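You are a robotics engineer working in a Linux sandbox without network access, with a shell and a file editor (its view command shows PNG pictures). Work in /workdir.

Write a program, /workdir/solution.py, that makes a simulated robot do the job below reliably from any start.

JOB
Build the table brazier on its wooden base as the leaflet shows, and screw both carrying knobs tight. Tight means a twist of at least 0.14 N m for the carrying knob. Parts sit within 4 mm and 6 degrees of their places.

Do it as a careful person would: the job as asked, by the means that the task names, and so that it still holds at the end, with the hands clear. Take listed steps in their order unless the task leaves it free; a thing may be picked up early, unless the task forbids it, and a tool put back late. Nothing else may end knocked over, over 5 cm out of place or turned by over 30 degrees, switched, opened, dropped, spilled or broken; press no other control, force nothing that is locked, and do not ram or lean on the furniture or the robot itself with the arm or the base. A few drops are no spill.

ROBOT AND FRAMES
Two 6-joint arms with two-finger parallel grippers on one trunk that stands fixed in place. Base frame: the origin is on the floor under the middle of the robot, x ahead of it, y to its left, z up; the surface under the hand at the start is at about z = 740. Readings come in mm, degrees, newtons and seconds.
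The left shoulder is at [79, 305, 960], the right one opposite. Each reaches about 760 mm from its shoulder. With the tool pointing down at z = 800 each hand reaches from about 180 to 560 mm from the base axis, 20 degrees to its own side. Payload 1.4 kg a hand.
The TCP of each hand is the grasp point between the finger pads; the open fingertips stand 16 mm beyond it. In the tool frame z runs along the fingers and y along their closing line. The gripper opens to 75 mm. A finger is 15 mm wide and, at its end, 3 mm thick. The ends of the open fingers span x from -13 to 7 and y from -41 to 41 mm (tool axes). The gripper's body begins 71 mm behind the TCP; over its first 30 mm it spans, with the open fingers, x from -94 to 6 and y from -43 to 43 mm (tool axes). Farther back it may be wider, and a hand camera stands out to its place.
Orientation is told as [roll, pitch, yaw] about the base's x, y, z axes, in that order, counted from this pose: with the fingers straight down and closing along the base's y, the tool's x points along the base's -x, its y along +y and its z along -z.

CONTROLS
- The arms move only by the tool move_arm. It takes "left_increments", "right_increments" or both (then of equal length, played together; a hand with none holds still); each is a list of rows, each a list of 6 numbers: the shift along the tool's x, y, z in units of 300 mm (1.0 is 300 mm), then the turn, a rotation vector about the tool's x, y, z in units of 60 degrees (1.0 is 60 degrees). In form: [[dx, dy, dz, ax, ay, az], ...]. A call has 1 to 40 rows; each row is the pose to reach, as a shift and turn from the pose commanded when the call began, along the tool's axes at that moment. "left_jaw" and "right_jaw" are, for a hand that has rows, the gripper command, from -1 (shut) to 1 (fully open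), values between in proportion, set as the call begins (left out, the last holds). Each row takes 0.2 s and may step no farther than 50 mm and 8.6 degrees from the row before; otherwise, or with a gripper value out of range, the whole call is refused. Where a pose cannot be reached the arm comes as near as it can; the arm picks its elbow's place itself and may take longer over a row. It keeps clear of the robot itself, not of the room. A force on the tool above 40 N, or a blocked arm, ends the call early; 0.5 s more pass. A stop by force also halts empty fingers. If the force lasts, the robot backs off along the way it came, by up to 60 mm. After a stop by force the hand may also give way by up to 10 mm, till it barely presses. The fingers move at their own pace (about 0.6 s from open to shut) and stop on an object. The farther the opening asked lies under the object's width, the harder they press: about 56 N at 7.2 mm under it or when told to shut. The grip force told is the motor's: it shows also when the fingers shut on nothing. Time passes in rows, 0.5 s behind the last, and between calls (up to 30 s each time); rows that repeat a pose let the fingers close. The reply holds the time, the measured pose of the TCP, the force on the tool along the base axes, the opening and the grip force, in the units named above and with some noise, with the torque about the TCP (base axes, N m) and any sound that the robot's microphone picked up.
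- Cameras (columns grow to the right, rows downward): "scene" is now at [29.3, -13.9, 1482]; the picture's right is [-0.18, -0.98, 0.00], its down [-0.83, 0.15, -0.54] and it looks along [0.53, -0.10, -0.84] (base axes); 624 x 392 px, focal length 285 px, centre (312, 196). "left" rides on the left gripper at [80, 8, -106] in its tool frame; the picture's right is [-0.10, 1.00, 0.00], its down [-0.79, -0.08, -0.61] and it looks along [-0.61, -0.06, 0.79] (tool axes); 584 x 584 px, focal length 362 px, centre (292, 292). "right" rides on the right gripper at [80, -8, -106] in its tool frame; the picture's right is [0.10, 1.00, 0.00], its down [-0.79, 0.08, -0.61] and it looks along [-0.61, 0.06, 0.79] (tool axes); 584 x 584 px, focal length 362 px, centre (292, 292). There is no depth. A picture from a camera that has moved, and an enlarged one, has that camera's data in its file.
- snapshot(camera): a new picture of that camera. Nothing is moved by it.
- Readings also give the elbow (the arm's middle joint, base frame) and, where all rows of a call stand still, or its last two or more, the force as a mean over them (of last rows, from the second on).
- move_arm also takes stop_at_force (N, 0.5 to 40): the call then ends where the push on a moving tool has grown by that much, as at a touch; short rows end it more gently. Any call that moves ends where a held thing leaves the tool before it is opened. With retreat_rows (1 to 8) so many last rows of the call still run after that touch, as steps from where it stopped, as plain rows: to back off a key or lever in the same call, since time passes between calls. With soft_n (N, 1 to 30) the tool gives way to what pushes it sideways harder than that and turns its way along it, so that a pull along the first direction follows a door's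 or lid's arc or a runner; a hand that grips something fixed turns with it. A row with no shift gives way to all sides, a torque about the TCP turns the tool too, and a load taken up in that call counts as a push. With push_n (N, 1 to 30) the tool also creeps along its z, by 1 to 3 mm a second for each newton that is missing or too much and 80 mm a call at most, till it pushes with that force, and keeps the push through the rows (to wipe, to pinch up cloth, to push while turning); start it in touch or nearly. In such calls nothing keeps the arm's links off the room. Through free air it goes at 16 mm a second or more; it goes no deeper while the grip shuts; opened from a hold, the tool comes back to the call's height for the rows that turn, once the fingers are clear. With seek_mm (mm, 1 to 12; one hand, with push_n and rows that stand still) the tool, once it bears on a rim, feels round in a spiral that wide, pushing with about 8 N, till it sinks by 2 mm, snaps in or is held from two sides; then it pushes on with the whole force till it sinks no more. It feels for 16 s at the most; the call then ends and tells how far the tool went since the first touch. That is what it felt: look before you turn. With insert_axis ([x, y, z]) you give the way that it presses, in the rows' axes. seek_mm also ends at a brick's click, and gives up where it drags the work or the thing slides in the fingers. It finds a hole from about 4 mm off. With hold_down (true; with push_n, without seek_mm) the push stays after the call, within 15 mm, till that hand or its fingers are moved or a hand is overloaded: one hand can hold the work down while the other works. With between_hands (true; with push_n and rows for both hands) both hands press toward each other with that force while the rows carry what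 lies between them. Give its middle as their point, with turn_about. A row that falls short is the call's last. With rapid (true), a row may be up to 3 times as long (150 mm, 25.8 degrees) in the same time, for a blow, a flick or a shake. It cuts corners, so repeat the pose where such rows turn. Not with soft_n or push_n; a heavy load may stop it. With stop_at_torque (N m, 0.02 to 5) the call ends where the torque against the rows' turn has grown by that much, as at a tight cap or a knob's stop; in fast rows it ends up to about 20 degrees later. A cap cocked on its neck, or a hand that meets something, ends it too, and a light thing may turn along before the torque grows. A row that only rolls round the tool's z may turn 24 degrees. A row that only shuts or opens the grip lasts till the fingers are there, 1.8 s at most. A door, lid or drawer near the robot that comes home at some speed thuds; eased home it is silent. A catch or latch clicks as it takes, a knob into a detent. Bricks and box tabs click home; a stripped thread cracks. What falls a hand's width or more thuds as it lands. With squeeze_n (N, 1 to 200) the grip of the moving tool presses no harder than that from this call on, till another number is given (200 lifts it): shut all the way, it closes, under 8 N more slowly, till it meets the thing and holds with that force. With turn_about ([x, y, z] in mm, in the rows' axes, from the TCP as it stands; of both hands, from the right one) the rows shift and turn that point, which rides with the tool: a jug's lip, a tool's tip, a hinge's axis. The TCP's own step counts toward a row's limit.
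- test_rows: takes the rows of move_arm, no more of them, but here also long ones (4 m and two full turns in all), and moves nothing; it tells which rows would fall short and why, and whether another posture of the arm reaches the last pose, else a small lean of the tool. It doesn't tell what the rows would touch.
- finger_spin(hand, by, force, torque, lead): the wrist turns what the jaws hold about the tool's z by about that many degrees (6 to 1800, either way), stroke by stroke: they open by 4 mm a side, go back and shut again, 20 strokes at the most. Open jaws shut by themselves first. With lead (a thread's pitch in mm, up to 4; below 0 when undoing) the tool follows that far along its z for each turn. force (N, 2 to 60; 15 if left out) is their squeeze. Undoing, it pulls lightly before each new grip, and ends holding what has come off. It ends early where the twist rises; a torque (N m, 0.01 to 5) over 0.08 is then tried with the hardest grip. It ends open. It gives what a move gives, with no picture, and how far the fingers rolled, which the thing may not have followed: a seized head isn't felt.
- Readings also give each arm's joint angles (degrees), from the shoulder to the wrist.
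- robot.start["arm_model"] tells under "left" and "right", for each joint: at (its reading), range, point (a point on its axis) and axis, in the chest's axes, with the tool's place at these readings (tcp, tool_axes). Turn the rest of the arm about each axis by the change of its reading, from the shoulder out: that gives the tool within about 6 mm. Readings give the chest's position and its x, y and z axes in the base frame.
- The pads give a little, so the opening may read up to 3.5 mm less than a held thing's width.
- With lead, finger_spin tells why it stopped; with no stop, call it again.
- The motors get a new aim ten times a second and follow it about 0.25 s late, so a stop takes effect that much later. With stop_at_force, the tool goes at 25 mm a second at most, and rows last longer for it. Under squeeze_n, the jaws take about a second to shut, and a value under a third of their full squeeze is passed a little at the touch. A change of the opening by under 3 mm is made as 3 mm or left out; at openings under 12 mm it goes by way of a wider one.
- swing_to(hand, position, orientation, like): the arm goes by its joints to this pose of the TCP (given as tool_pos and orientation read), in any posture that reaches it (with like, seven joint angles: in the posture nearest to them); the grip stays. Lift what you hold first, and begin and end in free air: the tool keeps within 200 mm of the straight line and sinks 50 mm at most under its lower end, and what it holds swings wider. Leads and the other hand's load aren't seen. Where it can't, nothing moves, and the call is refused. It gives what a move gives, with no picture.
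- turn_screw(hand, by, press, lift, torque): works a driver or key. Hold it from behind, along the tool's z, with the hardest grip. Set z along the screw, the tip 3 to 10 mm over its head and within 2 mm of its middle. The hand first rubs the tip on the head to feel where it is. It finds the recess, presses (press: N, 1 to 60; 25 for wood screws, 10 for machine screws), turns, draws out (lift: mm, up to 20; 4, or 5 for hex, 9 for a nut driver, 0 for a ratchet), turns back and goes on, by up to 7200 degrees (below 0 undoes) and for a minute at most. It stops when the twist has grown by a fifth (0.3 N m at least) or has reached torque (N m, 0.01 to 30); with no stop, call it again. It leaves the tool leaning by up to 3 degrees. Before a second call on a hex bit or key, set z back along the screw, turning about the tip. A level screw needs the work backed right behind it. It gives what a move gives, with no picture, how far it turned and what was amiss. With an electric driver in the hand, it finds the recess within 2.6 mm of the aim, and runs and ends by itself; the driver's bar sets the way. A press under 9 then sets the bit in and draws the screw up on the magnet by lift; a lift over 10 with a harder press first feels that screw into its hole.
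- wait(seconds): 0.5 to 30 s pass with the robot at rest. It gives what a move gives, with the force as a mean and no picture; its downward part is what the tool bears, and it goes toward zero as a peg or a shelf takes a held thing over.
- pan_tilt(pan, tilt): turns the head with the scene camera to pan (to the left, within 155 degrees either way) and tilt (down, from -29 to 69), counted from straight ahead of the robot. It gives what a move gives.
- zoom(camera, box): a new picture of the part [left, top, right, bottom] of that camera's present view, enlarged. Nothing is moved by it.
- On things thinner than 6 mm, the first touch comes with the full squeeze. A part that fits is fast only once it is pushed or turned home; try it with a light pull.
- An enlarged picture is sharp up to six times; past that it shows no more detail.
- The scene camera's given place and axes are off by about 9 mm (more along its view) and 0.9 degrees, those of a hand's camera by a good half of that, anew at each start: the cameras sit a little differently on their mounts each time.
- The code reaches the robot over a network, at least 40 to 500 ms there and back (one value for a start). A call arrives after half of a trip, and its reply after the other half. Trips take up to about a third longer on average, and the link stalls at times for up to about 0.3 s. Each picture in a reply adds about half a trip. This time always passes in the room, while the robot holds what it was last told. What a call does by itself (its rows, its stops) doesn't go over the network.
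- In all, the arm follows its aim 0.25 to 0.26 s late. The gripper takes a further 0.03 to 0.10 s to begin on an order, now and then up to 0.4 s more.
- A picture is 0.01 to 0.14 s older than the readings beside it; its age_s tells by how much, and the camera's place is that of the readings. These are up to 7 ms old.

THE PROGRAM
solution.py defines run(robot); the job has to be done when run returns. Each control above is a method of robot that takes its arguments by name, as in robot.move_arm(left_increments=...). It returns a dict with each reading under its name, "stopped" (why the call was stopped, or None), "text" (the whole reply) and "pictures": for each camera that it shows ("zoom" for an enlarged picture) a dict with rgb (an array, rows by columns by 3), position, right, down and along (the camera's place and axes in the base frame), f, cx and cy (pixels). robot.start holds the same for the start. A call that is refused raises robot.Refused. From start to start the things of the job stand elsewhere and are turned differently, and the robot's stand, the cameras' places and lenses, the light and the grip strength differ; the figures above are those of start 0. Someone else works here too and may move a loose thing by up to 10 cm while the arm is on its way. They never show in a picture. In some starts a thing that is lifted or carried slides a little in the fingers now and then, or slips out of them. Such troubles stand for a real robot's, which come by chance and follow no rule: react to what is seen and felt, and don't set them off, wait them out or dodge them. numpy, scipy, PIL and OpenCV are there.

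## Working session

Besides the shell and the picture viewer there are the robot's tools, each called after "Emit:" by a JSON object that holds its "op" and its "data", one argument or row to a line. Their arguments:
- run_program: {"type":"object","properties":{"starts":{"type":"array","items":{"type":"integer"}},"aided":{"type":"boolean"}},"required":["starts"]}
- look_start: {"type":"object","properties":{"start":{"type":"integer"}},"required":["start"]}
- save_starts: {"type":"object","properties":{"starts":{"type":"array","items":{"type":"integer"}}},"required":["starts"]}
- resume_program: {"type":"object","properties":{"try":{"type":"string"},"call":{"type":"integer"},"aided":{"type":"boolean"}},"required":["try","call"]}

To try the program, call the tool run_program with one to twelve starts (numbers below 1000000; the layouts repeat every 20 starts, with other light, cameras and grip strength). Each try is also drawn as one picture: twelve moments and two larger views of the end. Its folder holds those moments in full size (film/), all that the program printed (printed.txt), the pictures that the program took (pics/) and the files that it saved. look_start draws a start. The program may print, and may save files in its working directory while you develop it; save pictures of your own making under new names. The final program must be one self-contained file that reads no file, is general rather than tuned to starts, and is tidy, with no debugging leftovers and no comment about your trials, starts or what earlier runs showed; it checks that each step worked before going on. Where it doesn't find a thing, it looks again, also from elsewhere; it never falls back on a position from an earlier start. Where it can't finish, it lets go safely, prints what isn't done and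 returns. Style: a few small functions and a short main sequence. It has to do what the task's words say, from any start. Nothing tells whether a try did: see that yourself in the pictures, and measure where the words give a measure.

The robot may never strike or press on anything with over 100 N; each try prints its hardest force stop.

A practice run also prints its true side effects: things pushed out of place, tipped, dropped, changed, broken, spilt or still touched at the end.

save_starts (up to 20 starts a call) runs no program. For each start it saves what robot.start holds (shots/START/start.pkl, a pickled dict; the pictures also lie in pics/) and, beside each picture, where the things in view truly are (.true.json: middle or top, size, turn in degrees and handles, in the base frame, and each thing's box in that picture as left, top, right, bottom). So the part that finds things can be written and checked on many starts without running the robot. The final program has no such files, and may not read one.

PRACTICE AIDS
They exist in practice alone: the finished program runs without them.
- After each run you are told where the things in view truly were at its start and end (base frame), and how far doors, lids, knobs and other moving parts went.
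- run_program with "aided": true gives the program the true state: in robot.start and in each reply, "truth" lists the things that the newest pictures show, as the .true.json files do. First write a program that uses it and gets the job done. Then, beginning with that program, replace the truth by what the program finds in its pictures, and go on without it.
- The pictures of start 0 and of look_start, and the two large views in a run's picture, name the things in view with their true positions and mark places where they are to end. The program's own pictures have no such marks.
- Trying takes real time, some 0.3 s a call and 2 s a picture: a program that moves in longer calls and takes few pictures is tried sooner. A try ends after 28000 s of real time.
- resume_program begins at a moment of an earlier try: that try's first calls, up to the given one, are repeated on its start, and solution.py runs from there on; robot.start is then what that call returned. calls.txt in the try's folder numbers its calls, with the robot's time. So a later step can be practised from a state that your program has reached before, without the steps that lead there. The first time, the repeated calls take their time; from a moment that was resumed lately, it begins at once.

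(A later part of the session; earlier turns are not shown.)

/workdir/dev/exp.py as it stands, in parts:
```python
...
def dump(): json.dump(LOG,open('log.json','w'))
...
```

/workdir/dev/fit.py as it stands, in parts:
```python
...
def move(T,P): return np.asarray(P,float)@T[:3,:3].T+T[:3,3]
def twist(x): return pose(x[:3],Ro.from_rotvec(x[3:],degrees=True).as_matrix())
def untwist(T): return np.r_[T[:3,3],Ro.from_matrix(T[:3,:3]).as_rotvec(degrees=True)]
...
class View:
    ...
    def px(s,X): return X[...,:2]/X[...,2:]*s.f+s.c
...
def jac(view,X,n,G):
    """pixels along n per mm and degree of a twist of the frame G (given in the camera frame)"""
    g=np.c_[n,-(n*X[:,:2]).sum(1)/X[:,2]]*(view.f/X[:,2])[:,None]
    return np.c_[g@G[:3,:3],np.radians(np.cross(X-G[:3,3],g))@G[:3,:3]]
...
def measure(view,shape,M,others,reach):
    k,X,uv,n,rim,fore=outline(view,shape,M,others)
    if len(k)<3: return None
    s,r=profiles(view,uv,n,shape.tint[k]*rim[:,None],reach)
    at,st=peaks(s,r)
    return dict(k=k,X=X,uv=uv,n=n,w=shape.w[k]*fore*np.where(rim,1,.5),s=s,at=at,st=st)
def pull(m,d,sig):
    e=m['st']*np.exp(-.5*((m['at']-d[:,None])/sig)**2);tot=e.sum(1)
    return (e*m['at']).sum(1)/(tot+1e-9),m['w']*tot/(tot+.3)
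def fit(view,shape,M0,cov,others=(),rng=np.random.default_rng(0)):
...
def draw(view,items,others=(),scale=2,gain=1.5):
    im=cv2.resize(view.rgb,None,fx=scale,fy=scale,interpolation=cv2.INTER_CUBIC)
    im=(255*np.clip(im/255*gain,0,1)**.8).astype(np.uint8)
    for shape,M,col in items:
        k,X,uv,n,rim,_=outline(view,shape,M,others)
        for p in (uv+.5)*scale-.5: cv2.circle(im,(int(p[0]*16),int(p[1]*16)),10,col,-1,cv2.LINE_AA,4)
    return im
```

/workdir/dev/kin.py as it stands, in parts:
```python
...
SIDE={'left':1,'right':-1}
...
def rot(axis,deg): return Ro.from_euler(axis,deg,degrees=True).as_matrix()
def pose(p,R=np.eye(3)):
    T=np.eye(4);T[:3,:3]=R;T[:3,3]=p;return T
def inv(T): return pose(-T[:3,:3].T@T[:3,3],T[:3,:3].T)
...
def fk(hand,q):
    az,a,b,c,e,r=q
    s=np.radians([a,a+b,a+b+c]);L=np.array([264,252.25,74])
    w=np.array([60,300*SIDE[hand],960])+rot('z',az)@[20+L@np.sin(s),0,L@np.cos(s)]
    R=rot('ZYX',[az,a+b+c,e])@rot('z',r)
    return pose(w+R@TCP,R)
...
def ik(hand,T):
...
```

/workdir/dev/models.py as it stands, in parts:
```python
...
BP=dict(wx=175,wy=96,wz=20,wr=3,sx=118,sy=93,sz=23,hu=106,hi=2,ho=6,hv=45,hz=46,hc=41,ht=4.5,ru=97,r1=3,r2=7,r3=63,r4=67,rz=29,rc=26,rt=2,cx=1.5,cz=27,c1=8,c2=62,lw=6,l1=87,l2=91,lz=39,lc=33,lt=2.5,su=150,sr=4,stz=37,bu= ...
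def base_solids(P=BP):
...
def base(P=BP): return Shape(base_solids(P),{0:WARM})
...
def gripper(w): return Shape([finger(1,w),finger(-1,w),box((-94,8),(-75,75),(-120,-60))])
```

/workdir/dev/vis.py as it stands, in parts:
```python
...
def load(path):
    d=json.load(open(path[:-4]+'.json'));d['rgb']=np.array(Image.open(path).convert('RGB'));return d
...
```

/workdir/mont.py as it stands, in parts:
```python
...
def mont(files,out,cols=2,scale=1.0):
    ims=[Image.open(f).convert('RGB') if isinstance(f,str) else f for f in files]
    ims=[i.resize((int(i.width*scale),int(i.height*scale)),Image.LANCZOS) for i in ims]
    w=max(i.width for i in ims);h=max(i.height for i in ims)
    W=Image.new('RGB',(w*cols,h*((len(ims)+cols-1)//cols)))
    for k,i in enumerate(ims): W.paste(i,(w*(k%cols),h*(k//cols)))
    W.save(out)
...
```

```bash
cd /workdir/dev; cat > t2.py <<'E'
from vis import load
from models import *
import models,glob,json,sys,pickle
np.set_printoptions(precision=2,suppress=True,linewidth=200)
B=base();G=gripper(75);data=[]
for run in ['007_start16','007_start15','007_start10']:
    L=json.load(open(f'../runs/{run}/log.json'));b=L[0]['b'];T=pose([*b['centre'][:2],740],rot('z',b['yaw']))
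    log=[dict(l,prev=L[i-1]) for i,l in enumerate(L) if l['kind']=='pic']
    files=sorted(f for f in glob.glob(f'../runs/{run}/pics/*.png') if ('left' in f or 'right' in f) and '/000' not in f)
    for f,l in zip(files,log):
        now=np.array(l['now'])
        if abs(now[1,3])>400: continue
        v=View(load(f));M0=inv(v.pose)@T;N=inv(v.pose)@now
        M,cov,q,n=fit(v,B,M0,np.diag([8,8,8,2,2,3.])**2,[(G,N,6)])
        data.append(dict(run=run,f=f,hand=l['hand'],now=now,N=N,M=M,T=T,q=q,n=n,cmd=np.array(l['prev']['cmd']),F=l['prev']['f']))
print(np.sort([d['q'] for d in data]))
P=dict(BP);keys=[k for k in P if k not in('bu','bv','br','bz','wx','su_')]
views=[View(load(d['f'])) for d in data]
for it in range(5):
    B=base(P);V0=np.vstack(base_solids(P));dV=np.array([(np.vstack(base_solids({**P,k:P[k]+.01}))-V0)/.01 for k in keys])
    a,b,t=B.ab[:,0].astype(int),B.ab[:,1].astype(int),B.ab[:,2:]
    dP=dV[:,a]*(1-t)+dV[:,b]*t
    H=np.eye(len(keys))*2;g=np.zeros(len(keys))
    i=keys.index('hz');H[i,i]+=1e6
    for d,v in zip(data,views):
        if d['q']<.5: continue
        d['M'],_,d['q'],_=fit(v,B,d['M'],np.diag([.5,.5,.5,.3,.3,.3])**2,[(G,d['N'],6)])
        m=measure(v,B,d['M'],[(G,d['N'],6)],5);J=jac(v,m['X'],m['n'],d['M'])
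        Jp=np.einsum('ic,kic->ik',J[:,:3],dP[:,m['k']])
        y,w=pull(m,0*m['w'],1.2 if it<3 else .8)
        A=J.T@(J*w[:,None]);C=J.T@(Jp*w[:,None]);Ai=np.linalg.inv(A)
        H+=Jp.T@(Jp*w[:,None])-C.T@Ai@C;g+=Jp.T@(w*y)-C.T@Ai@(J.T@(w*y))
    x=np.linalg.solve(H,g)*1.3
    for k,dx in zip(keys,x):P[k]+=dx
    print(np.mean([d['q'] for d in data]),np.abs(x).max())
print({k:round(float(v),2) for k,v in P.items()})
pickle.dump((P,data),open('cal.pkl','wb'))
E
time python3 t2.py
```

```text
[0.48 0.49 0.5  0.51 0.52 0.53 0.53 0.54 0.54 0.54 0.54 0.54 0.55 0.55 0.56 0.57 0.57 0.57 0.57 0.57 0.57 0.57 0.57 0.58 0.58 0.58 0.58 0.58 0.59 0.59 0.59 0.59 0.59 0.59 0.59 0.59 0.59 0.59 0.59
 0.6  0.6  0.6  0.6  0.6  0.6  0.6  0.6  0.61 0.61 0.61 0.61 0.61 0.61 0.61 0.61 0.61 0.61 0.61 0.62 0.62 0.62 0.62 0.62 0.62 0.62 0.62 0.62 0.62 0.62 0.62 0.63 0.63 0.63 0.63 0.63 0.63 0.63 0.63
 0.63 0.63 0.63 0.63 0.63 0.63 0.64 0.64 0.64 0.64 0.64 0.64 0.64 0.64 0.64 0.64 0.64 0.64 0.65 0.65 0.65 0.65 0.65 0.65 0.65 0.65 0.65 0.65 0.66 0.66 0.66 0.66 0.66 0.66 0.67 0.67 0.67 0.67 0.67
 0.68 0.68 0.69 0.69 0.69 0.69 0.69 0.7  0.7 ]
0.614190245141837 1.4804193745250378
0.6402485234581634 0.4363202397084611
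0.6448500502500397 0.25398063424581185
0.6463655224099342 0.43200358203938705
0.6482945456166554 0.38522797810470744
{'wx': 175.0, 'wy': 95.84, 'wz': 21.82, 'wr': 5.68, 'sx': 117.64, 'sy': 91.63, 'sz': 23.94, 'hu': 106.14, 'hi': 1.94, 'ho': 5.81, 'hv': 44.74, 'hz': 46.0, 'hc': 42.39, 'ht': 4.08, 'ru': 95.91, 'r1': 3.15, 'r2': 6.81, 'r3': 62.96, 'r4': 66.64, 'rz': 29.45, 'rc': 25.88, 'rt': 1.91, 'cx': 1.08, 'cz': 27.58, 'c1': 8.16, 'c2': 62.03, 'lw': 5.82, 'l1': 86.85, 'l2': 90.86, 'lz': 37.86, 'lc': 32.6, 'lt': 2.58, 'su': 150.22, 'sr': 4.01, 'stz': 37.79, 'bu': 60.0, 'bv': 83.0, 'br': 4.0, 'bz': 27.0}
real	1m21.494s
user	2m36.883s
sys	0m1.820s
```

```bash
cd /workdir/dev; cat > t3.py <<'E'
from models import *
import pickle,sys
from scipy.optimize import least_squares
np.set_printoptions(precision=2,suppress=True,linewidth=220)
P,data=pickle.load(open('cal.pkl','rb'))
# gravity torque on each joint, for guessed masses
def frames(hand,q):
    az,a,b,c,e,r=q;o=np.array([60,300*SIDE[hand],960.]);Z=rot('z',az);y=Z[:,1]
    p1=o+Z@[20,0,0];p2=p1+Z@rot('y',a)@[0,0,264];p3=p2+Z@rot('y',a+b)@[0,0,252.25];R3=Z@rot('y',a+b+c);p4=p3+R3@[0,0,74];R=R3@rot('x',e)@rot('z',r)
    return [o,p1,p2,p3,p4,p4],[np.array([0,0,1.]),y,y,y,R3[:,0],R[:,2]],R
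def grav(hand,q,cx=5):
    p,ax,R=frames(hand,q)
    ms=[(1,(p[1]+p[2])/2,1.4),(2,(p[2]+p[3])/2,1.0),(3,(p[3]+p[4])/2,.45),(4,p[4]+R@[0,0,15],.4),(5,p[4]+R@[cx,0,80],.75)]
    return np.array([sum(ax[j]@np.cross(c-p[j],[0,0,-9.81*m])/1000 for k,c,m in ms if k>=j) for j in range(6)])
if __name__=='__main__':
  for run in ['007_start16','007_start15','007_start10'][:int(sys.argv[1])]:
    for hand in SIDE:
        D=[d for d in data if d['run']==run and d['hand']==hand]
        Q=np.array([ik(hand,d['now']) for d in D]);G=np.array([grav(hand,q) for q in Q])
        def true(x,d): return d['T']@twist([x[12],x[13],0,0,0,x[14]])@inv(d['M'])@d['N']@twist(x[6:12])
        def res(x):
            r=[x[:6]/2,x[6:9]/4,x[9:12]/.4,x[12:15]/.3]
            for d,q in zip(D,Q): r.append((ik(hand,true(x,d))-q-x[:6])/[.1,.2,.2,2,1,1])
            return np.concatenate(r)
        x=least_squares(res,np.zeros(15)).x
        print(run,hand,x)
        for d,q,g in zip(D,Q,G): print('   q',q.round(0),'err',ik(hand,true(x,d))-q,'g',g[1:],'lag',ik(hand,d['cmd'])-q)
E
python3 t3.py 1
```

```text
007_start16 left [-0.29 -4.08 10.61 -6.84 -0.23 -2.36 -1.4  -6.19  7.86 -0.71 -1.68  0.14 -1.04 -1.64  0.98]
   q [-32.  53.  43.  85.  -0.  60.] err [ 0.58 -1.11  6.23 -2.67  1.04 -1.83] g [11.94  5.16 -0.02  0.03 -0.  ] lag [-0.07  0.33 -0.3   0.06  0.05  0.32]
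   q [-32.  52.  46.  83.   0.  60.] err [ 0.88 -3.73 10.95 -6.64  1.75 -1.76] g [11.81  5.09 -0.05  0.03  0.  ] lag [-0.15 -0.65 -0.28 -0.28 -0.11  0.04]
   q [-38.  42.  64.  51.   9.  45.] err [-1.53 -0.61  5.26 -6.8  -0.49 -4.45] g [11.32  5.59  0.61 -0.07 -0.01] lag [-0.09 -0.46  0.1  -0.3   0.36  0.  ]
   q [-36.  58.  36.  86.   0.   4.] err [-0.64 -1.61  6.83 -4.28 -1.01 -2.25] g [12.38  5.17 -0.02  0.    0.  ] lag [ 0.09  0.33 -0.05  0.21 -0.24 -0.18]
   q [-36.  58.  35.  87.   0.   4.] err [-0.44 -0.96  5.55 -3.43 -0.79 -2.18] g [12.43  5.17 -0.02  0.    0.  ] lag [ 0.22  0.52 -0.67  0.63 -0.24  0.05]
   q [-23.  59.  29.  92.   0.  -2.] err [ 0.06 -4.28 11.72 -7.36  0.47 -1.95] g [12.51  5.15 -0.05 -0.    0.  ] lag [ 0.23  0.08 -0.36 -0.01 -0.01 -0.12]
   q [-34.  58.  35.  88.   0.  14.] err [-0.47 -1.16  6.53 -3.99 -1.16 -2.55] g [12.35  5.13 -0.06  0.01  0.  ] lag [-0.27 -0.69  0.43 -0.69 -0.08  0.18]
   q [-34.  57.  37.  87.   0.  14.] err [-0.15 -2.46  8.47 -5.38 -0.48 -2.19] g [12.28  5.12 -0.06  0.01  0.  ] lag [-0.26 -0.79  0.55 -0.7  -0.08  0.09]
   q [-31.  37.  67.  73.   2.  21.] err [-1.14  0.86  3.03 -1.83 -1.04 -3.24] g [10.24  5.08  0.04 -0.01  0.  ] lag [ 0.11 -0.65  0.47 -0.64  0.21  0.3 ]
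   q [-34.  60.  29.  90.   0.  28.] err [ 1.72 -6.9  16.05 -9.86  3.23 -0.65] g [12.58  5.18 -0.01  0.01  0.  ] lag [-0.28  0.72 -0.9   0.84 -0.46  0.34]
   q [-34.  60.  28.  92.   0.  28.] err [ -0.15  -6.91  17.39 -11.15  -0.39  -2.41] g [12.59  5.17 -0.02  0.01  0.  ] lag [-0.31  0.53 -0.68  0.59 -0.46  0.3 ]
   q [-34.  44.  56.  81.   0.  60.] err [ 0.93 -4.62 11.89 -7.72  2.12 -1.43] g [10.99  5.08 -0.04  0.03  0.  ] lag [ 0.17 -0.42 -0.13 -0.21 -0.09  0.34]
   q [-35.  34.  72.  75.   0.  63.] err [-0.74 -7.62 13.23 -8.03 -1.6  -3.16] g [ 9.76  4.96 -0.04  0.03  0.  ] lag [ 0.   -0.43 -0.03 -0.21 -0.    0.47]
   q [-35.  34.  72.  74.   0.  64.] err [-1.57 -4.42  8.08 -3.47 -2.85 -3.92] g [ 9.79  4.98 -0.02  0.03  0.  ] lag [-0.26  0.45 -0.62 -0.01 -0.09 -0.09]
   q [-42.  43.  62.  74.   0.  66.] err [-0.91 -3.31  8.88 -7.62  0.62 -3.68] g [10.88  5.   -0.01  0.03 -0.  ] lag [-0.28  0.52 -0.55  0.3  -0.1  -0.02]
   q [-40.  51.  48.  81.   0.  19.] err [ -0.52  -8.18  17.54 -13.14  -0.57  -1.5 ] g [11.78  5.11 -0.02  0.01 -0.  ] lag [ 0.11  0.55 -0.75  0.58 -0.13 -0.11]
   q [-40.  52.  46.  81.   0.  19.] err [ -0.15  -7.65  16.85 -12.54  -0.03  -1.29] g [11.88  5.13 -0.02  0.01 -0.  ] lag [ 0.16  0.85 -1.18  0.93 -0.1   0.03]
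   q [-28.  40.  69.  62.  11.  11.] err [-1.24 -3.91  9.76 -8.24 -1.53 -2.72] g [10.67  5.16  0.24 -0.11  0.01] lag [ 0.19 -0.52  0.17 -0.19  0.54 -0.17]
   q [-32.  43.  60.  77.   0.  39.] err [-0.1  -5.66 12.93 -9.28 -0.2  -2.47] g [10.85  5.05 -0.02  0.02 -0.  ] lag [-0.09  0.52 -0.68  0.53 -0.17  0.58]
   q [-32.  43.  60.  77.   0.  39.] err [ 0.33 -5.39 12.46 -8.96  0.66 -2.16] g [10.85  5.04 -0.03  0.02  0.  ] lag [-0.16  0.13  0.01 -0.04 -0.2   0.21]
   q [-36.  56.  31.  87.  -6. -26.] err [-0.81 -6.08 13.28 -8.11 -2.56 -2.3 ] g [12.43  5.33  0.15  0.05 -0.  ] lag [-0.21  0.21 -0.76  0.53 -0.51 -0.11]
007_start16 right [ 0.91  0.28  0.13 -0.19  2.66  1.17  6.34  4.06 -4.49  0.66 -0.52 -0.08  0.56 -0.92 -0.44]
   q [ 21.  57.  31.  92.  -0. -13.] err [ 0.78  0.31 -0.05 -0.26  2.78  1.17] g [12.36  5.16 -0.03 -0.01 -0.  ] lag [ 0.07  0.24 -0.02 -0.02  0.05  0.12]
   q [ 21.  58.  31.  92.  -0. -14.] err [ 1.08  0.24  0.24 -0.35  2.76  1.22] g [12.35  5.14 -0.05 -0.01 -0.  ] lag [-0.15 -0.73  0.39 -0.29  0.05 -0.  ]
   q [16. 53. 35. 88. -4. -9.] err [ 1.05  0.23  0.24 -0.18  2.82  1.22] g [12.11  5.28  0.09  0.04 -0.  ] lag [-0.   -0.74  0.33 -0.31 -0.17  0.41]
   q [ 36.  46.  48.  80.  -3. -72.] err [ 0.55  0.46 -0.05  0.09  2.28  1.  ] g [11.52  5.34  0.16 -0.    0.  ] lag [ 0.14 -0.24 -0.32  0.16  0.18 -0.01]
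   q [ 36.  46.  47.  81.  -3. -72.] err [ 0.67  0.37  0.11 -0.    2.27  1.02] g [11.53  5.34  0.16 -0.    0.  ] lag [ 0.06 -0.25 -0.66  0.5   0.18  0.01]
   q [ 19.  54.  39.  86.  -0. -45.] err [ 1.    0.44 -0.18 -0.06  2.39  1.15] g [12.07  5.17 -0.01 -0.02  0.  ] lag [-0.13  0.59 -0.6   0.44  0.14  0.51]
   q [ 35.  55.  34.  92.  -0. -15.] err [ 0.81  0.3   0.11 -0.26  3.09  1.24] g [12.12  5.15 -0.04 -0.01 -0.  ] lag [ 0.07 -0.17 -0.33  0.28  0.04  0.38]
   q [ 35.  55.  34.  92.   0. -16.] err [ 0.93  0.3   0.16 -0.27  3.11  1.29] g [12.12  5.15 -0.05 -0.01 -0.  ] lag [-0.07 -0.27 -0.1  -0.04 -0.01  0.23]
   q [ 24.  40.  58.  82.   0. -85.] err [ 1.14  0.08  0.47 -0.29  2.44  1.4 ] g [10.59  5.13 -0.02 -0.04 -0.  ] lag [-0.3  -0.47  0.03 -0.08 -0.16 -0.43]
   q [ 32.  44.  61.  75.  -0. -78.] err [ 0.7   0.3   0.18 -0.2   2.46  1.1 ] g [10.94  5.02  0.   -0.04  0.  ] lag [ 0.15  0.33 -0.05  0.14  0.01  0.24]
   q [ 32.  44.  61.  75.  -0. -78.] err [ 0.96  0.37  0.09 -0.22  2.45  1.15] g [10.96  5.03 -0.   -0.04  0.  ] lag [-0.21  0.3  -0.6   0.52  0.06 -0.12]
   q [ 31.  40.  64.  76.   0. -24.] err [ 0.97 -0.26  1.03 -1.02  2.69  1.01] g [10.46  4.99 -0.04 -0.02  0.  ] lag [-0.3  -0.67  0.48 -0.17 -0.16  0.29]
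   q [ 22.  39.  57.  78.  -2. -39.] err [ 1.1   0.17  0.3  -0.29  2.7   1.24] g [10.71  5.27  0.11  0.    0.  ] lag [-0.08 -0.17 -0.15  0.12 -0.34 -0.43]
   q [ 21.  40.  57.  78.  -2. -40.] err [ 1.05  0.2   0.22 -0.23  2.66  1.24] g [10.73  5.28  0.11  0.    0.  ] lag [-0.16  0.16  0.11 -0.39 -0.43 -0.52]
   q [ 34.  47.  56.  77.  -0. -47.] err [ 0.7   0.35  0.01 -0.18  2.61  1.09] g [11.29  5.03 -0.02 -0.02 -0.  ] lag [ 0.1   0.21  0.27 -0.41  0.21 -0.22]
   q [22. 45. 54. 81. -0.  4.] err [ 1.09  0.02  0.55 -0.61  3.05  1.2 ] g [11.11  5.09 -0.04  0.    0.  ] lag [-0.18 -0.38  0.2   0.08  0.01  0.2 ]
   q [21. 45. 53. 82.  0.  4.] err [ 1.14 -0.01  0.62 -0.69  3.08  1.29] g [11.13  5.1  -0.05  0.    0.  ] lag [-0.13 -0.35 -0.2   0.25 -0.08 -0.05]
   q [33. 46. 48. 86. -0. 27.] err [ 0.62  0.72 -0.81  0.64  3.04  0.97] g [11.32  5.17 -0.02  0.02 -0.  ] lag [ 0.22  0.56 -0.68  0.7   0.04  0.34]
   q [ 17.  50.  46.  76. -21. -50.] err [ 1.05  0.39 -0.15  0.03  2.57  1.41] g [11.88  5.35  0.19  0.21 -0.  ] lag [-0.23  0.51 -0.34  0.32 -0.52 -0.69]
   q [ 17.  51.  45.  77. -22. -50.] err [ 1.01  0.52 -0.35  0.13  2.53  1.36] g [12.    5.34  0.17  0.21 -0.01] lag [-0.08  0.15 -0.07  0.04 -0.05 -0.11]
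   q [ 23.  48.  55.  77.  -0. -32.] err [ 0.78  0.38 -0.11 -0.05  2.71  1.18] g [11.39  5.03 -0.03 -0.02 -0.  ] lag [ 0.06 -0.3  -0.2   0.39  0.17  0.3 ]
```

```bash
cd /workdir/dev; cat > t4.py <<'E'
from models import *
from t3 import grav
import pickle,sys
from scipy.optimize import least_squares
np.set_printoptions(precision=2,suppress=True,linewidth=220)
P,data=pickle.load(open('cal.pkl','rb'))
for run in ['007_start16','007_start15','007_start10']:
    for hand in SIDE:
        D=[d for d in data if d['run']==run and d['hand']==hand]
        Q=np.array([ik(hand,d['now']) for d in D]);G=np.array([grav(hand,q) for q in Q])
        def errs(x): return np.array([untwist(inv(fk(hand,q+x[:6]))@d['T']@twist([x[12],x[13],0,0,0,x[14]])@inv(d['M'])@d['N']@twist(x[6:12])) for d,q in zip(D,Q)])
        def res(x): return np.r_[x[:6]/2,x[6:9]/4,x[9:12]/.4,x[12:15]/.3,(errs(x)/[1,1,1,.3,.3,.3]).ravel()]
        x=least_squares(res,np.zeros(15),loss='soft_l1').x;e=errs(x)
        print(run,hand,x,'rms',np.sqrt((e**2).mean(0)))
        if run.endswith(sys.argv[1]) and hand==sys.argv[2]:
          for d,q,g,ee in zip(D,Q,G,e): print('   q',q.round(0),'err',ee,round(d['q'],2),'g',g[3:5],'lag',ik(hand,d['cmd'])-q)
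E
python3 t4.py 16 left
```

```text
007_start16 left [ 1.   -0.94  3.27 -1.04  0.3  -0.27 -1.17  1.43 -1.96  0.64 -0.08 -0.05  0.07  0.12 -0.12] rms [5.9  2.23 4.75 1.32 1.75 0.54]
   q [-32.  53.  43.  85.  -0.  60.] err [-1.75  2.4   1.97  2.74  1.61 -0.23] 0.68 g [-0.02  0.03] lag [-0.07  0.33 -0.3   0.06  0.05  0.32]
   q [-32.  52.  46.  83.   0.  60.] err [ 0.42  0.06  3.05  1.49  0.04 -0.43] 0.62 g [-0.05  0.03] lag [-0.15 -0.65 -0.28 -0.28 -0.11  0.04]
   q [-38.  42.  64.  51.   9.  45.] err [-18.72  -0.76   4.02  -0.13  -0.95  -0.55] 0.54 g [ 0.61 -0.07] lag [-0.09 -0.46  0.1  -0.3   0.36  0.  ]
   q [-36.  58.  36.  86.   0.   4.] err [-1.27 -0.8   0.48 -0.01  1.34  0.55] 0.62 g [-0.02  0.  ] lag [ 0.09  0.33 -0.05  0.21 -0.24 -0.18]
   q [-36.  58.  35.  87.   0.   4.] err [-2.48  0.11  0.09  0.22  1.55  0.43] 0.63 g [-0.02  0.  ] lag [ 0.22  0.52 -0.67  0.63 -0.24  0.05]
   q [-23.  59.  29.  92.   0.  -2.] err [ 0.16 -0.15  0.96  1.55  0.43  0.2 ] 0.6 g [-0.05 -0.  ] lag [ 0.23  0.08 -0.36 -0.01 -0.01 -0.12]
   q [-34.  58.  35.  88.   0.  14.] err [-2.21  1.07  2.2  -0.16  2.01  0.07] 0.66 g [-0.06  0.01] lag [-0.27 -0.69  0.43 -0.69 -0.08  0.18]
   q [-34.  57.  37.  87.   0.  14.] err [-0.84  1.76  0.97  0.37  1.15  0.13] 0.63 g [-0.06  0.01] lag [-0.26 -0.79  0.55 -0.7  -0.08  0.09]
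   q [-31.  37.  67.  73.   2.  21.] err [-7.23  0.18  1.43  0.41  2.84  0.03] 0.68 g [ 0.04 -0.01] lag [ 0.11 -0.65  0.47 -0.64  0.21  0.3 ]
   q [-34.  60.  29.  90.   0.  28.] err [ 5.54  3.87 -0.19  3.05 -1.5  -0.05] 0.59 g [-0.01  0.01] lag [-0.28  0.72 -0.9   0.84 -0.46  0.34]
   q [-34.  60.  28.  92.   0.  28.] err [ 3.39 -1.55  4.29 -0.12  0.18 -0.08] 0.6 g [-0.02  0.01] lag [-0.31  0.53 -0.68  0.59 -0.46  0.3 ]
   q [-34.  44.  56.  81.   0.  60.] err [ 1.19 -0.83  2.36  0.82 -0.82 -0.13] 0.64 g [-0.04  0.03] lag [ 0.17 -0.42 -0.13 -0.21 -0.09  0.34]
   q [-35.  34.  72.  75.   0.  63.] err [  3.43  -6.46 -11.47  -2.83   1.5   -0.34] 0.56 g [-0.04  0.03] lag [ 0.   -0.43 -0.03 -0.21 -0.    0.47]
   q [-35.  34.  72.  74.   0.  64.] err [ -1.48  -2.77 -14.44  -1.2    3.86  -0.25] 0.58 g [-0.02  0.03] lag [-0.26  0.45 -0.62 -0.01 -0.09 -0.09]
   q [-42.  43.  62.  74.   0.  66.] err [-12.46   3.4   -2.63  -1.46  -0.18  -0.58] 0.59 g [-0.01  0.03] lag [-0.28  0.52 -0.55  0.3  -0.1  -0.02]
   q [-40.  51.  48.  81.   0.  19.] err [ 5.44 -1.41 -1.29 -0.97 -2.96  1.21] 0.57 g [-0.02  0.01] lag [ 0.11  0.55 -0.75  0.58 -0.13 -0.11]
   q [-40.  52.  46.  81.   0.  19.] err [ 4.83 -0.06 -0.6  -0.34 -2.69  1.08] 0.57 g [-0.02  0.01] lag [ 0.16  0.85 -1.18  0.93 -0.1   0.03]
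   q [-28.  40.  69.  62.  11.  11.] err [-1.3  -1.66 -1.6  -0.4  -1.15  1.24] 0.57 g [ 0.24 -0.11] lag [ 0.19 -0.52  0.17 -0.19  0.54 -0.17]
   q [-32.  43.  60.  77.   0.  39.] err [ 2.36 -0.17 -1.31 -1.   -0.73 -0.18] 0.56 g [-0.02  0.02] lag [-0.09  0.52 -0.68  0.53 -0.17  0.58]
   q [-32.  43.  60.  77.   0.  39.] err [ 2.25  0.87 -0.94 -0.26 -1.13 -0.27] 0.57 g [-0.03  0.02] lag [-0.16  0.13  0.01 -0.04 -0.2   0.21]
   q [-36.  56.  31.  87.  -6. -26.] err [ 5.85  2.87 -7.58  0.22 -1.81  0.39] 0.56 g [0.15 0.05] lag [-0.21  0.21 -0.76  0.53 -0.51 -0.11]
007_start16 right [ 0.88  0.58 -0.71  0.7   2.77  1.12  7.8   4.05 -6.11  0.49 -0.1  -0.07  0.12 -0.31 -0.4 ] rms [1.1  1.02 0.34 0.14 0.15 0.12]
007_start15 left [ 0.56  0.87 -0.48  0.84  0.72  1.47 -3.2  -2.27 -6.5  -0.21  0.03  0.   -0.12 -0.3   0.38] rms [1.76 1.55 1.08 0.63 0.99 0.21]
007_start15 right [-0.19 -1.58  3.37 -3.75 -0.6   1.99  1.41  0.59  0.23  0.16  0.04 -0.07 -0.3   3.25  0.  ] rms [1.5  1.17 1.43 0.15 0.27 0.18]
007_start10 left [-0.38  0.9  -0.7   0.41 -1.08  2.67  3.04 -4.42 -6.08 -0.01  0.19 -0.03 -0.16 -0.84  0.41] rms [1.51 1.08 0.61 0.15 0.24 0.1 ]
007_start10 right [-0.62  1.63 -1.66  2.63  0.85  1.62 -0.21 -2.77 -0.06  0.12  0.    0.04  0.32 -0.63  0.11] rms [7.19 2.06 2.24 0.85 0.67 0.3 ]
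```

```bash
cd /workdir/dev; cat > t5.py <<'E'
from vis import load
from models import *
from PIL import Image
import pickle,sys
sys.path.append('..');from mont import mont
P,data=pickle.load(open('cal.pkl','rb'));B=base(P);G=gripper(75)
D=[d for d in data if d['run']=='007_start16' and d['hand']=='left']
ims=[]
for i in (0,2,8,12,15,20):
    d=D[i];v=View(load(d['f']))
    ims.append(Image.fromarray(draw(v,[(B,inv(v.pose)@d['T'],(255,0,0)),(B,d['M'],(0,255,0))],[(G,d['N'],6)],scale=1)[:430]))
mont(ims,'../tmp/a.png',3,1)
E
python3 t5.py
```

```text
(no output)
```

View /workdir/tmp/a.png

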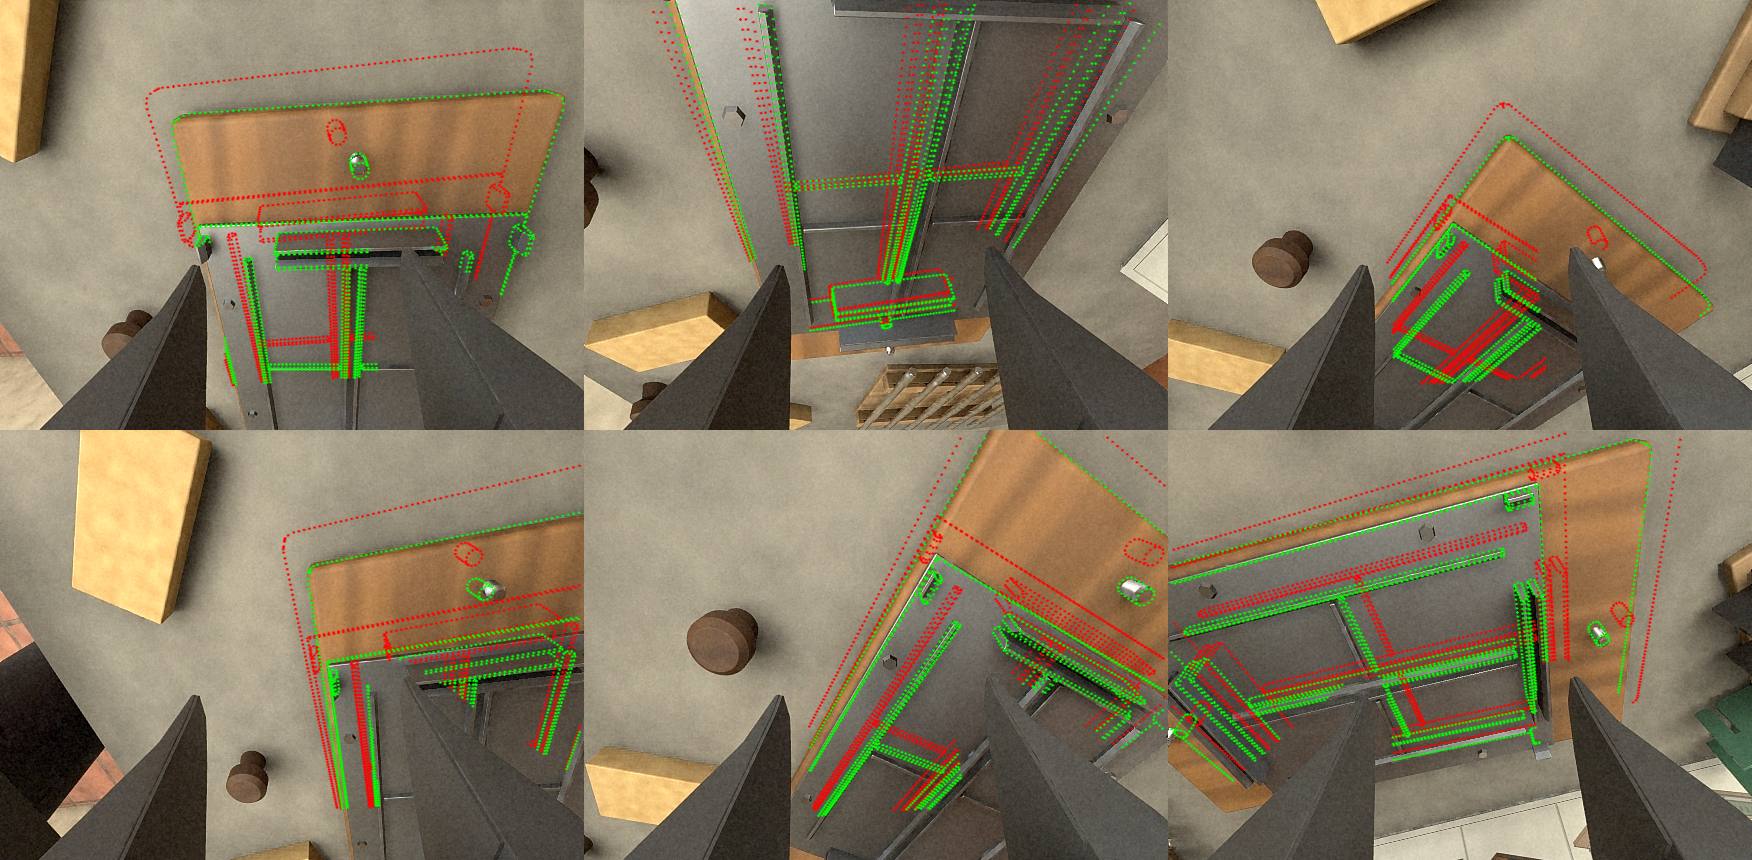

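```bash
cd /workdir/dev; cat > t6.py <<'E'
from vis import load
from models import *
from PIL import Image
import glob,sys
sys.path.append('..');from mont import mont
ims=[]
for f,h in [('../runs/004_start8/pics/068_left.png','left'),('../runs/004_start8/pics/073_left.png','left')]:
    v=View(load(f));im=cv2.resize(v.rgb[200:480,40:560],None,fx=3,fy=3,interpolation=cv2.INTER_CUBIC);im=(255*np.clip(im/255*1.8,0,1)**.8).astype(np.uint8)
    for x in range(40,560,20):
        for y in range(200,480,20): cv2.circle(im,((x-40)*3+1,(y-200)*3+1),1,(0,255,0),-1)
        if x%40==0: cv2.putText(im,str(x),((x-40)*3-10,12),0,.4,(255,255,0),1)
    for y in range(200,480,20): cv2.putText(im,str(y),(0,(y-200)*3+4),0,.4,(255,255,0),1)
    ims.append(Image.fromarray(im))
mont(ims,'../tmp/a.png',1,.9)
E
python3 t6.py
```

```text
(no output)
```

View /workdir/tmp/a.png

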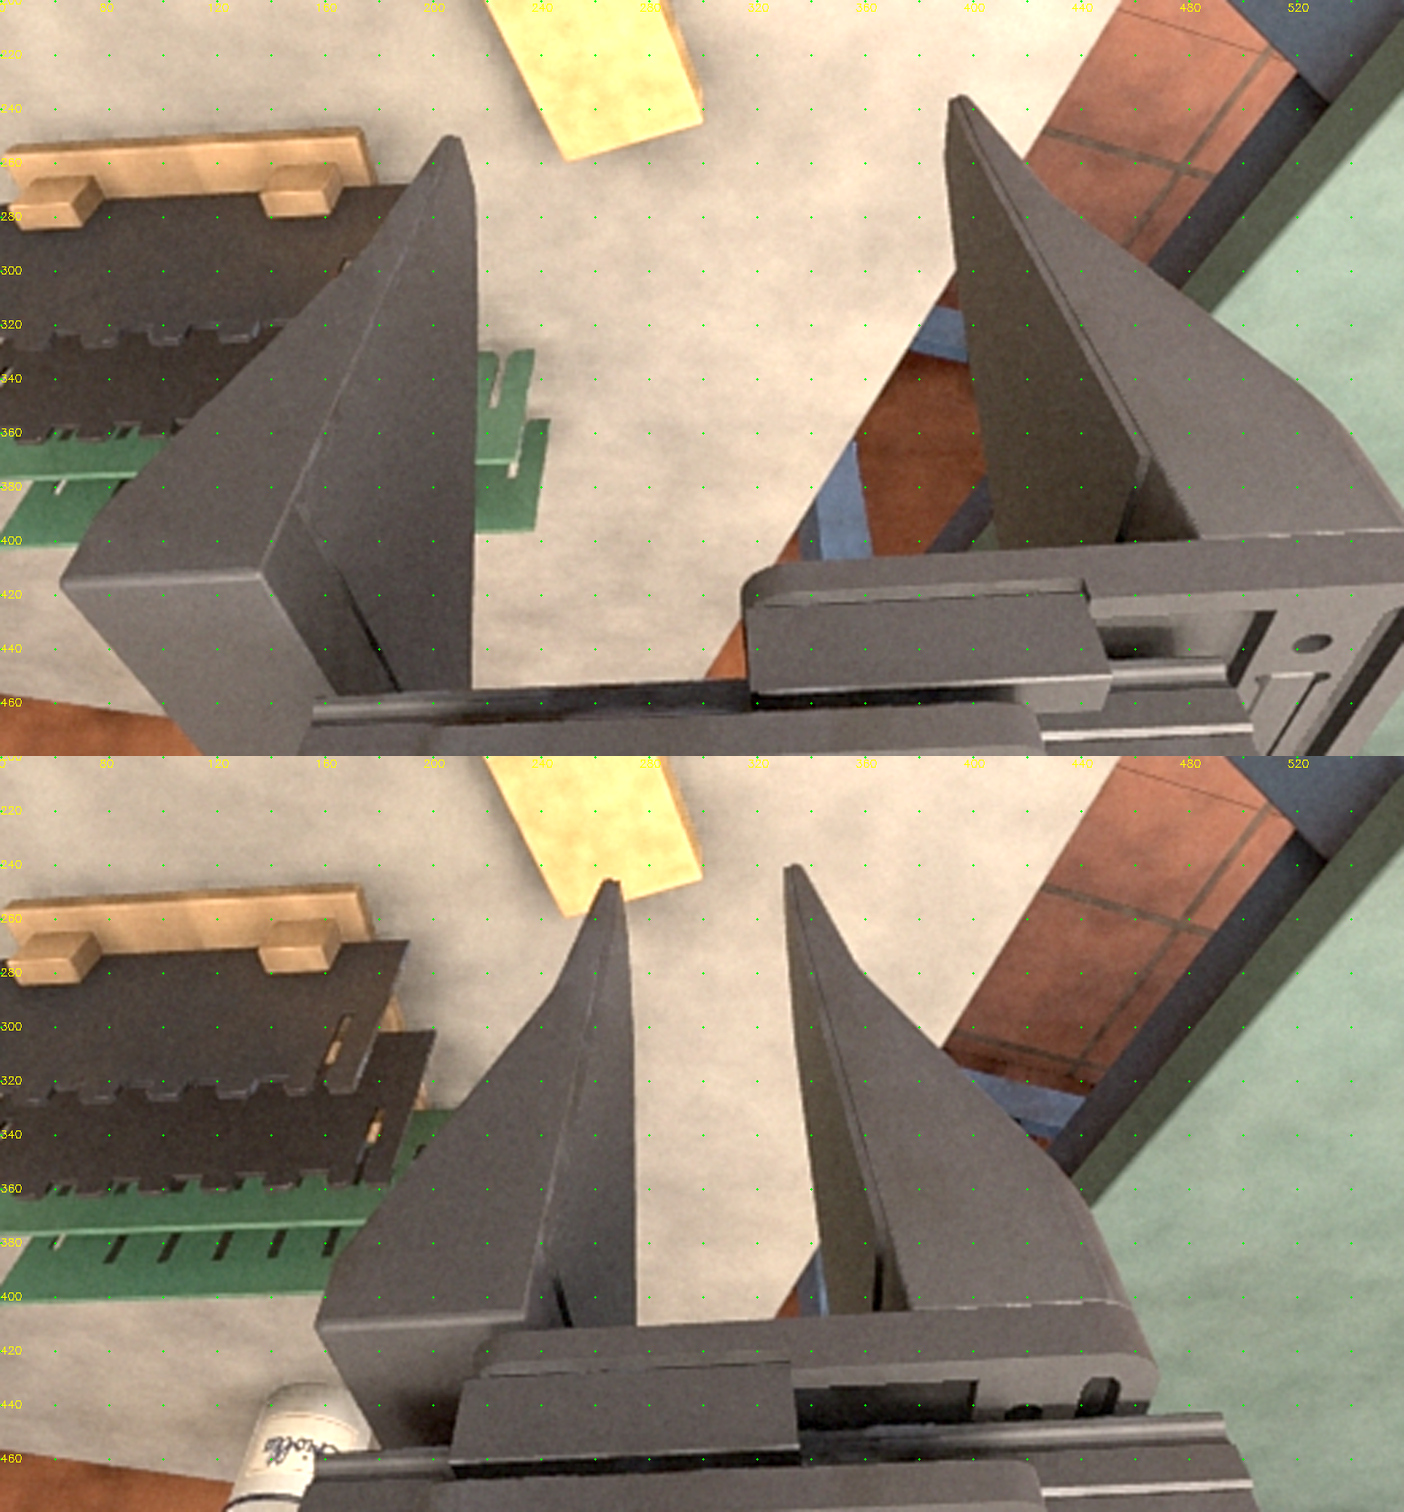

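```bash
cd /workdir/dev; cat > t7.py <<'E'
from vis import load
from models import *
import json
from scipy.optimize import least_squares
np.set_printoptions(precision=2,suppress=True,linewidth=220)
log=[l for l in json.load(open('../runs/004_start8/log.json')) if l['kind']=='pic']
v=View(load('../runs/004_start8/pics/068_left.png'));N=inv(v.pose)@np.array(log[-4]['now'])
pts={'tipo':[(203,251),(397,235.5),(262,246),(336,239.5)],'tipi':[(209,250),(392,236),(268,245.5),(330,240)],'kink':[(176,292),(429,273),(244,288),(358,277)],'sh':[(78,386),(528,345),(164,380),(434,354)],'bo':[(62,415),(566,397),(157,411),(458,402)],'bi':[(136,412),(483,400),(234,408),(376,404)],'far':[(215,273),(390,256),(272,268),(330,262)]}
def res(x):
    r=[];T=N@twist(np.r_[x[:3],0,0,0])
    for i,uv in enumerate(pts.values()):
        p=x[3+3*i:6+3*i]
        for (s,w),o in zip([(-1,75),(1,75),(-1,25),(1,25)],uv): r+=list(v.px(move(T,[p[0],s*(w/2+p[1]),p[2]]))-o)
    return np.r_[r,10*(x[5]-16),(x[3]-6)]
r=least_squares(res,np.zeros(24));print(r.x[:3]);print(dict(zip(pts,r.x[3:].reshape(-1,3))));print(r.fun)
E
python3 t7.py
```

```text
[-3.23  3.08 10.39]
{'tipo': array([ 6.  ,  3.15, 16.  ]), 'tipi': array([ 6.26,  0.66, 15.64]), 'kink': array([  4.87,   8.42, -10.43]), 'sh': array([  8.33,  22.88, -52.43]), 'bo': array([  5.  ,  25.06, -62.71]), 'bi': array([  5.53,   5.28, -62.92]), 'far': array([-3.75,  0.24, 14.21])}
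[-0.15  0.17 -0.63 -0.69 -0.96  0.25 -0.48  0.46 -0.7   0.6  -1.52 -0.8  -1.23  0.16 -0.43  0.35 -0.23  0.31 -0.92 -0.34 -1.63 -0.88 -0.73  1.17  4.21 -6.    8.33  5.97  6.69 -5.65  2.54  3.35 -0.28  5.65 -1.57 -5.04
 -1.42  4.29 -0.93 -3.92 -1.27  3.97 -3.01 -3.77 -2.45  2.43 -1.06 -1.76 -0.94 -1.18 -1.42  1.71 -1.26 -0.76 -0.36  0.48 -0.   -0.  ]
```

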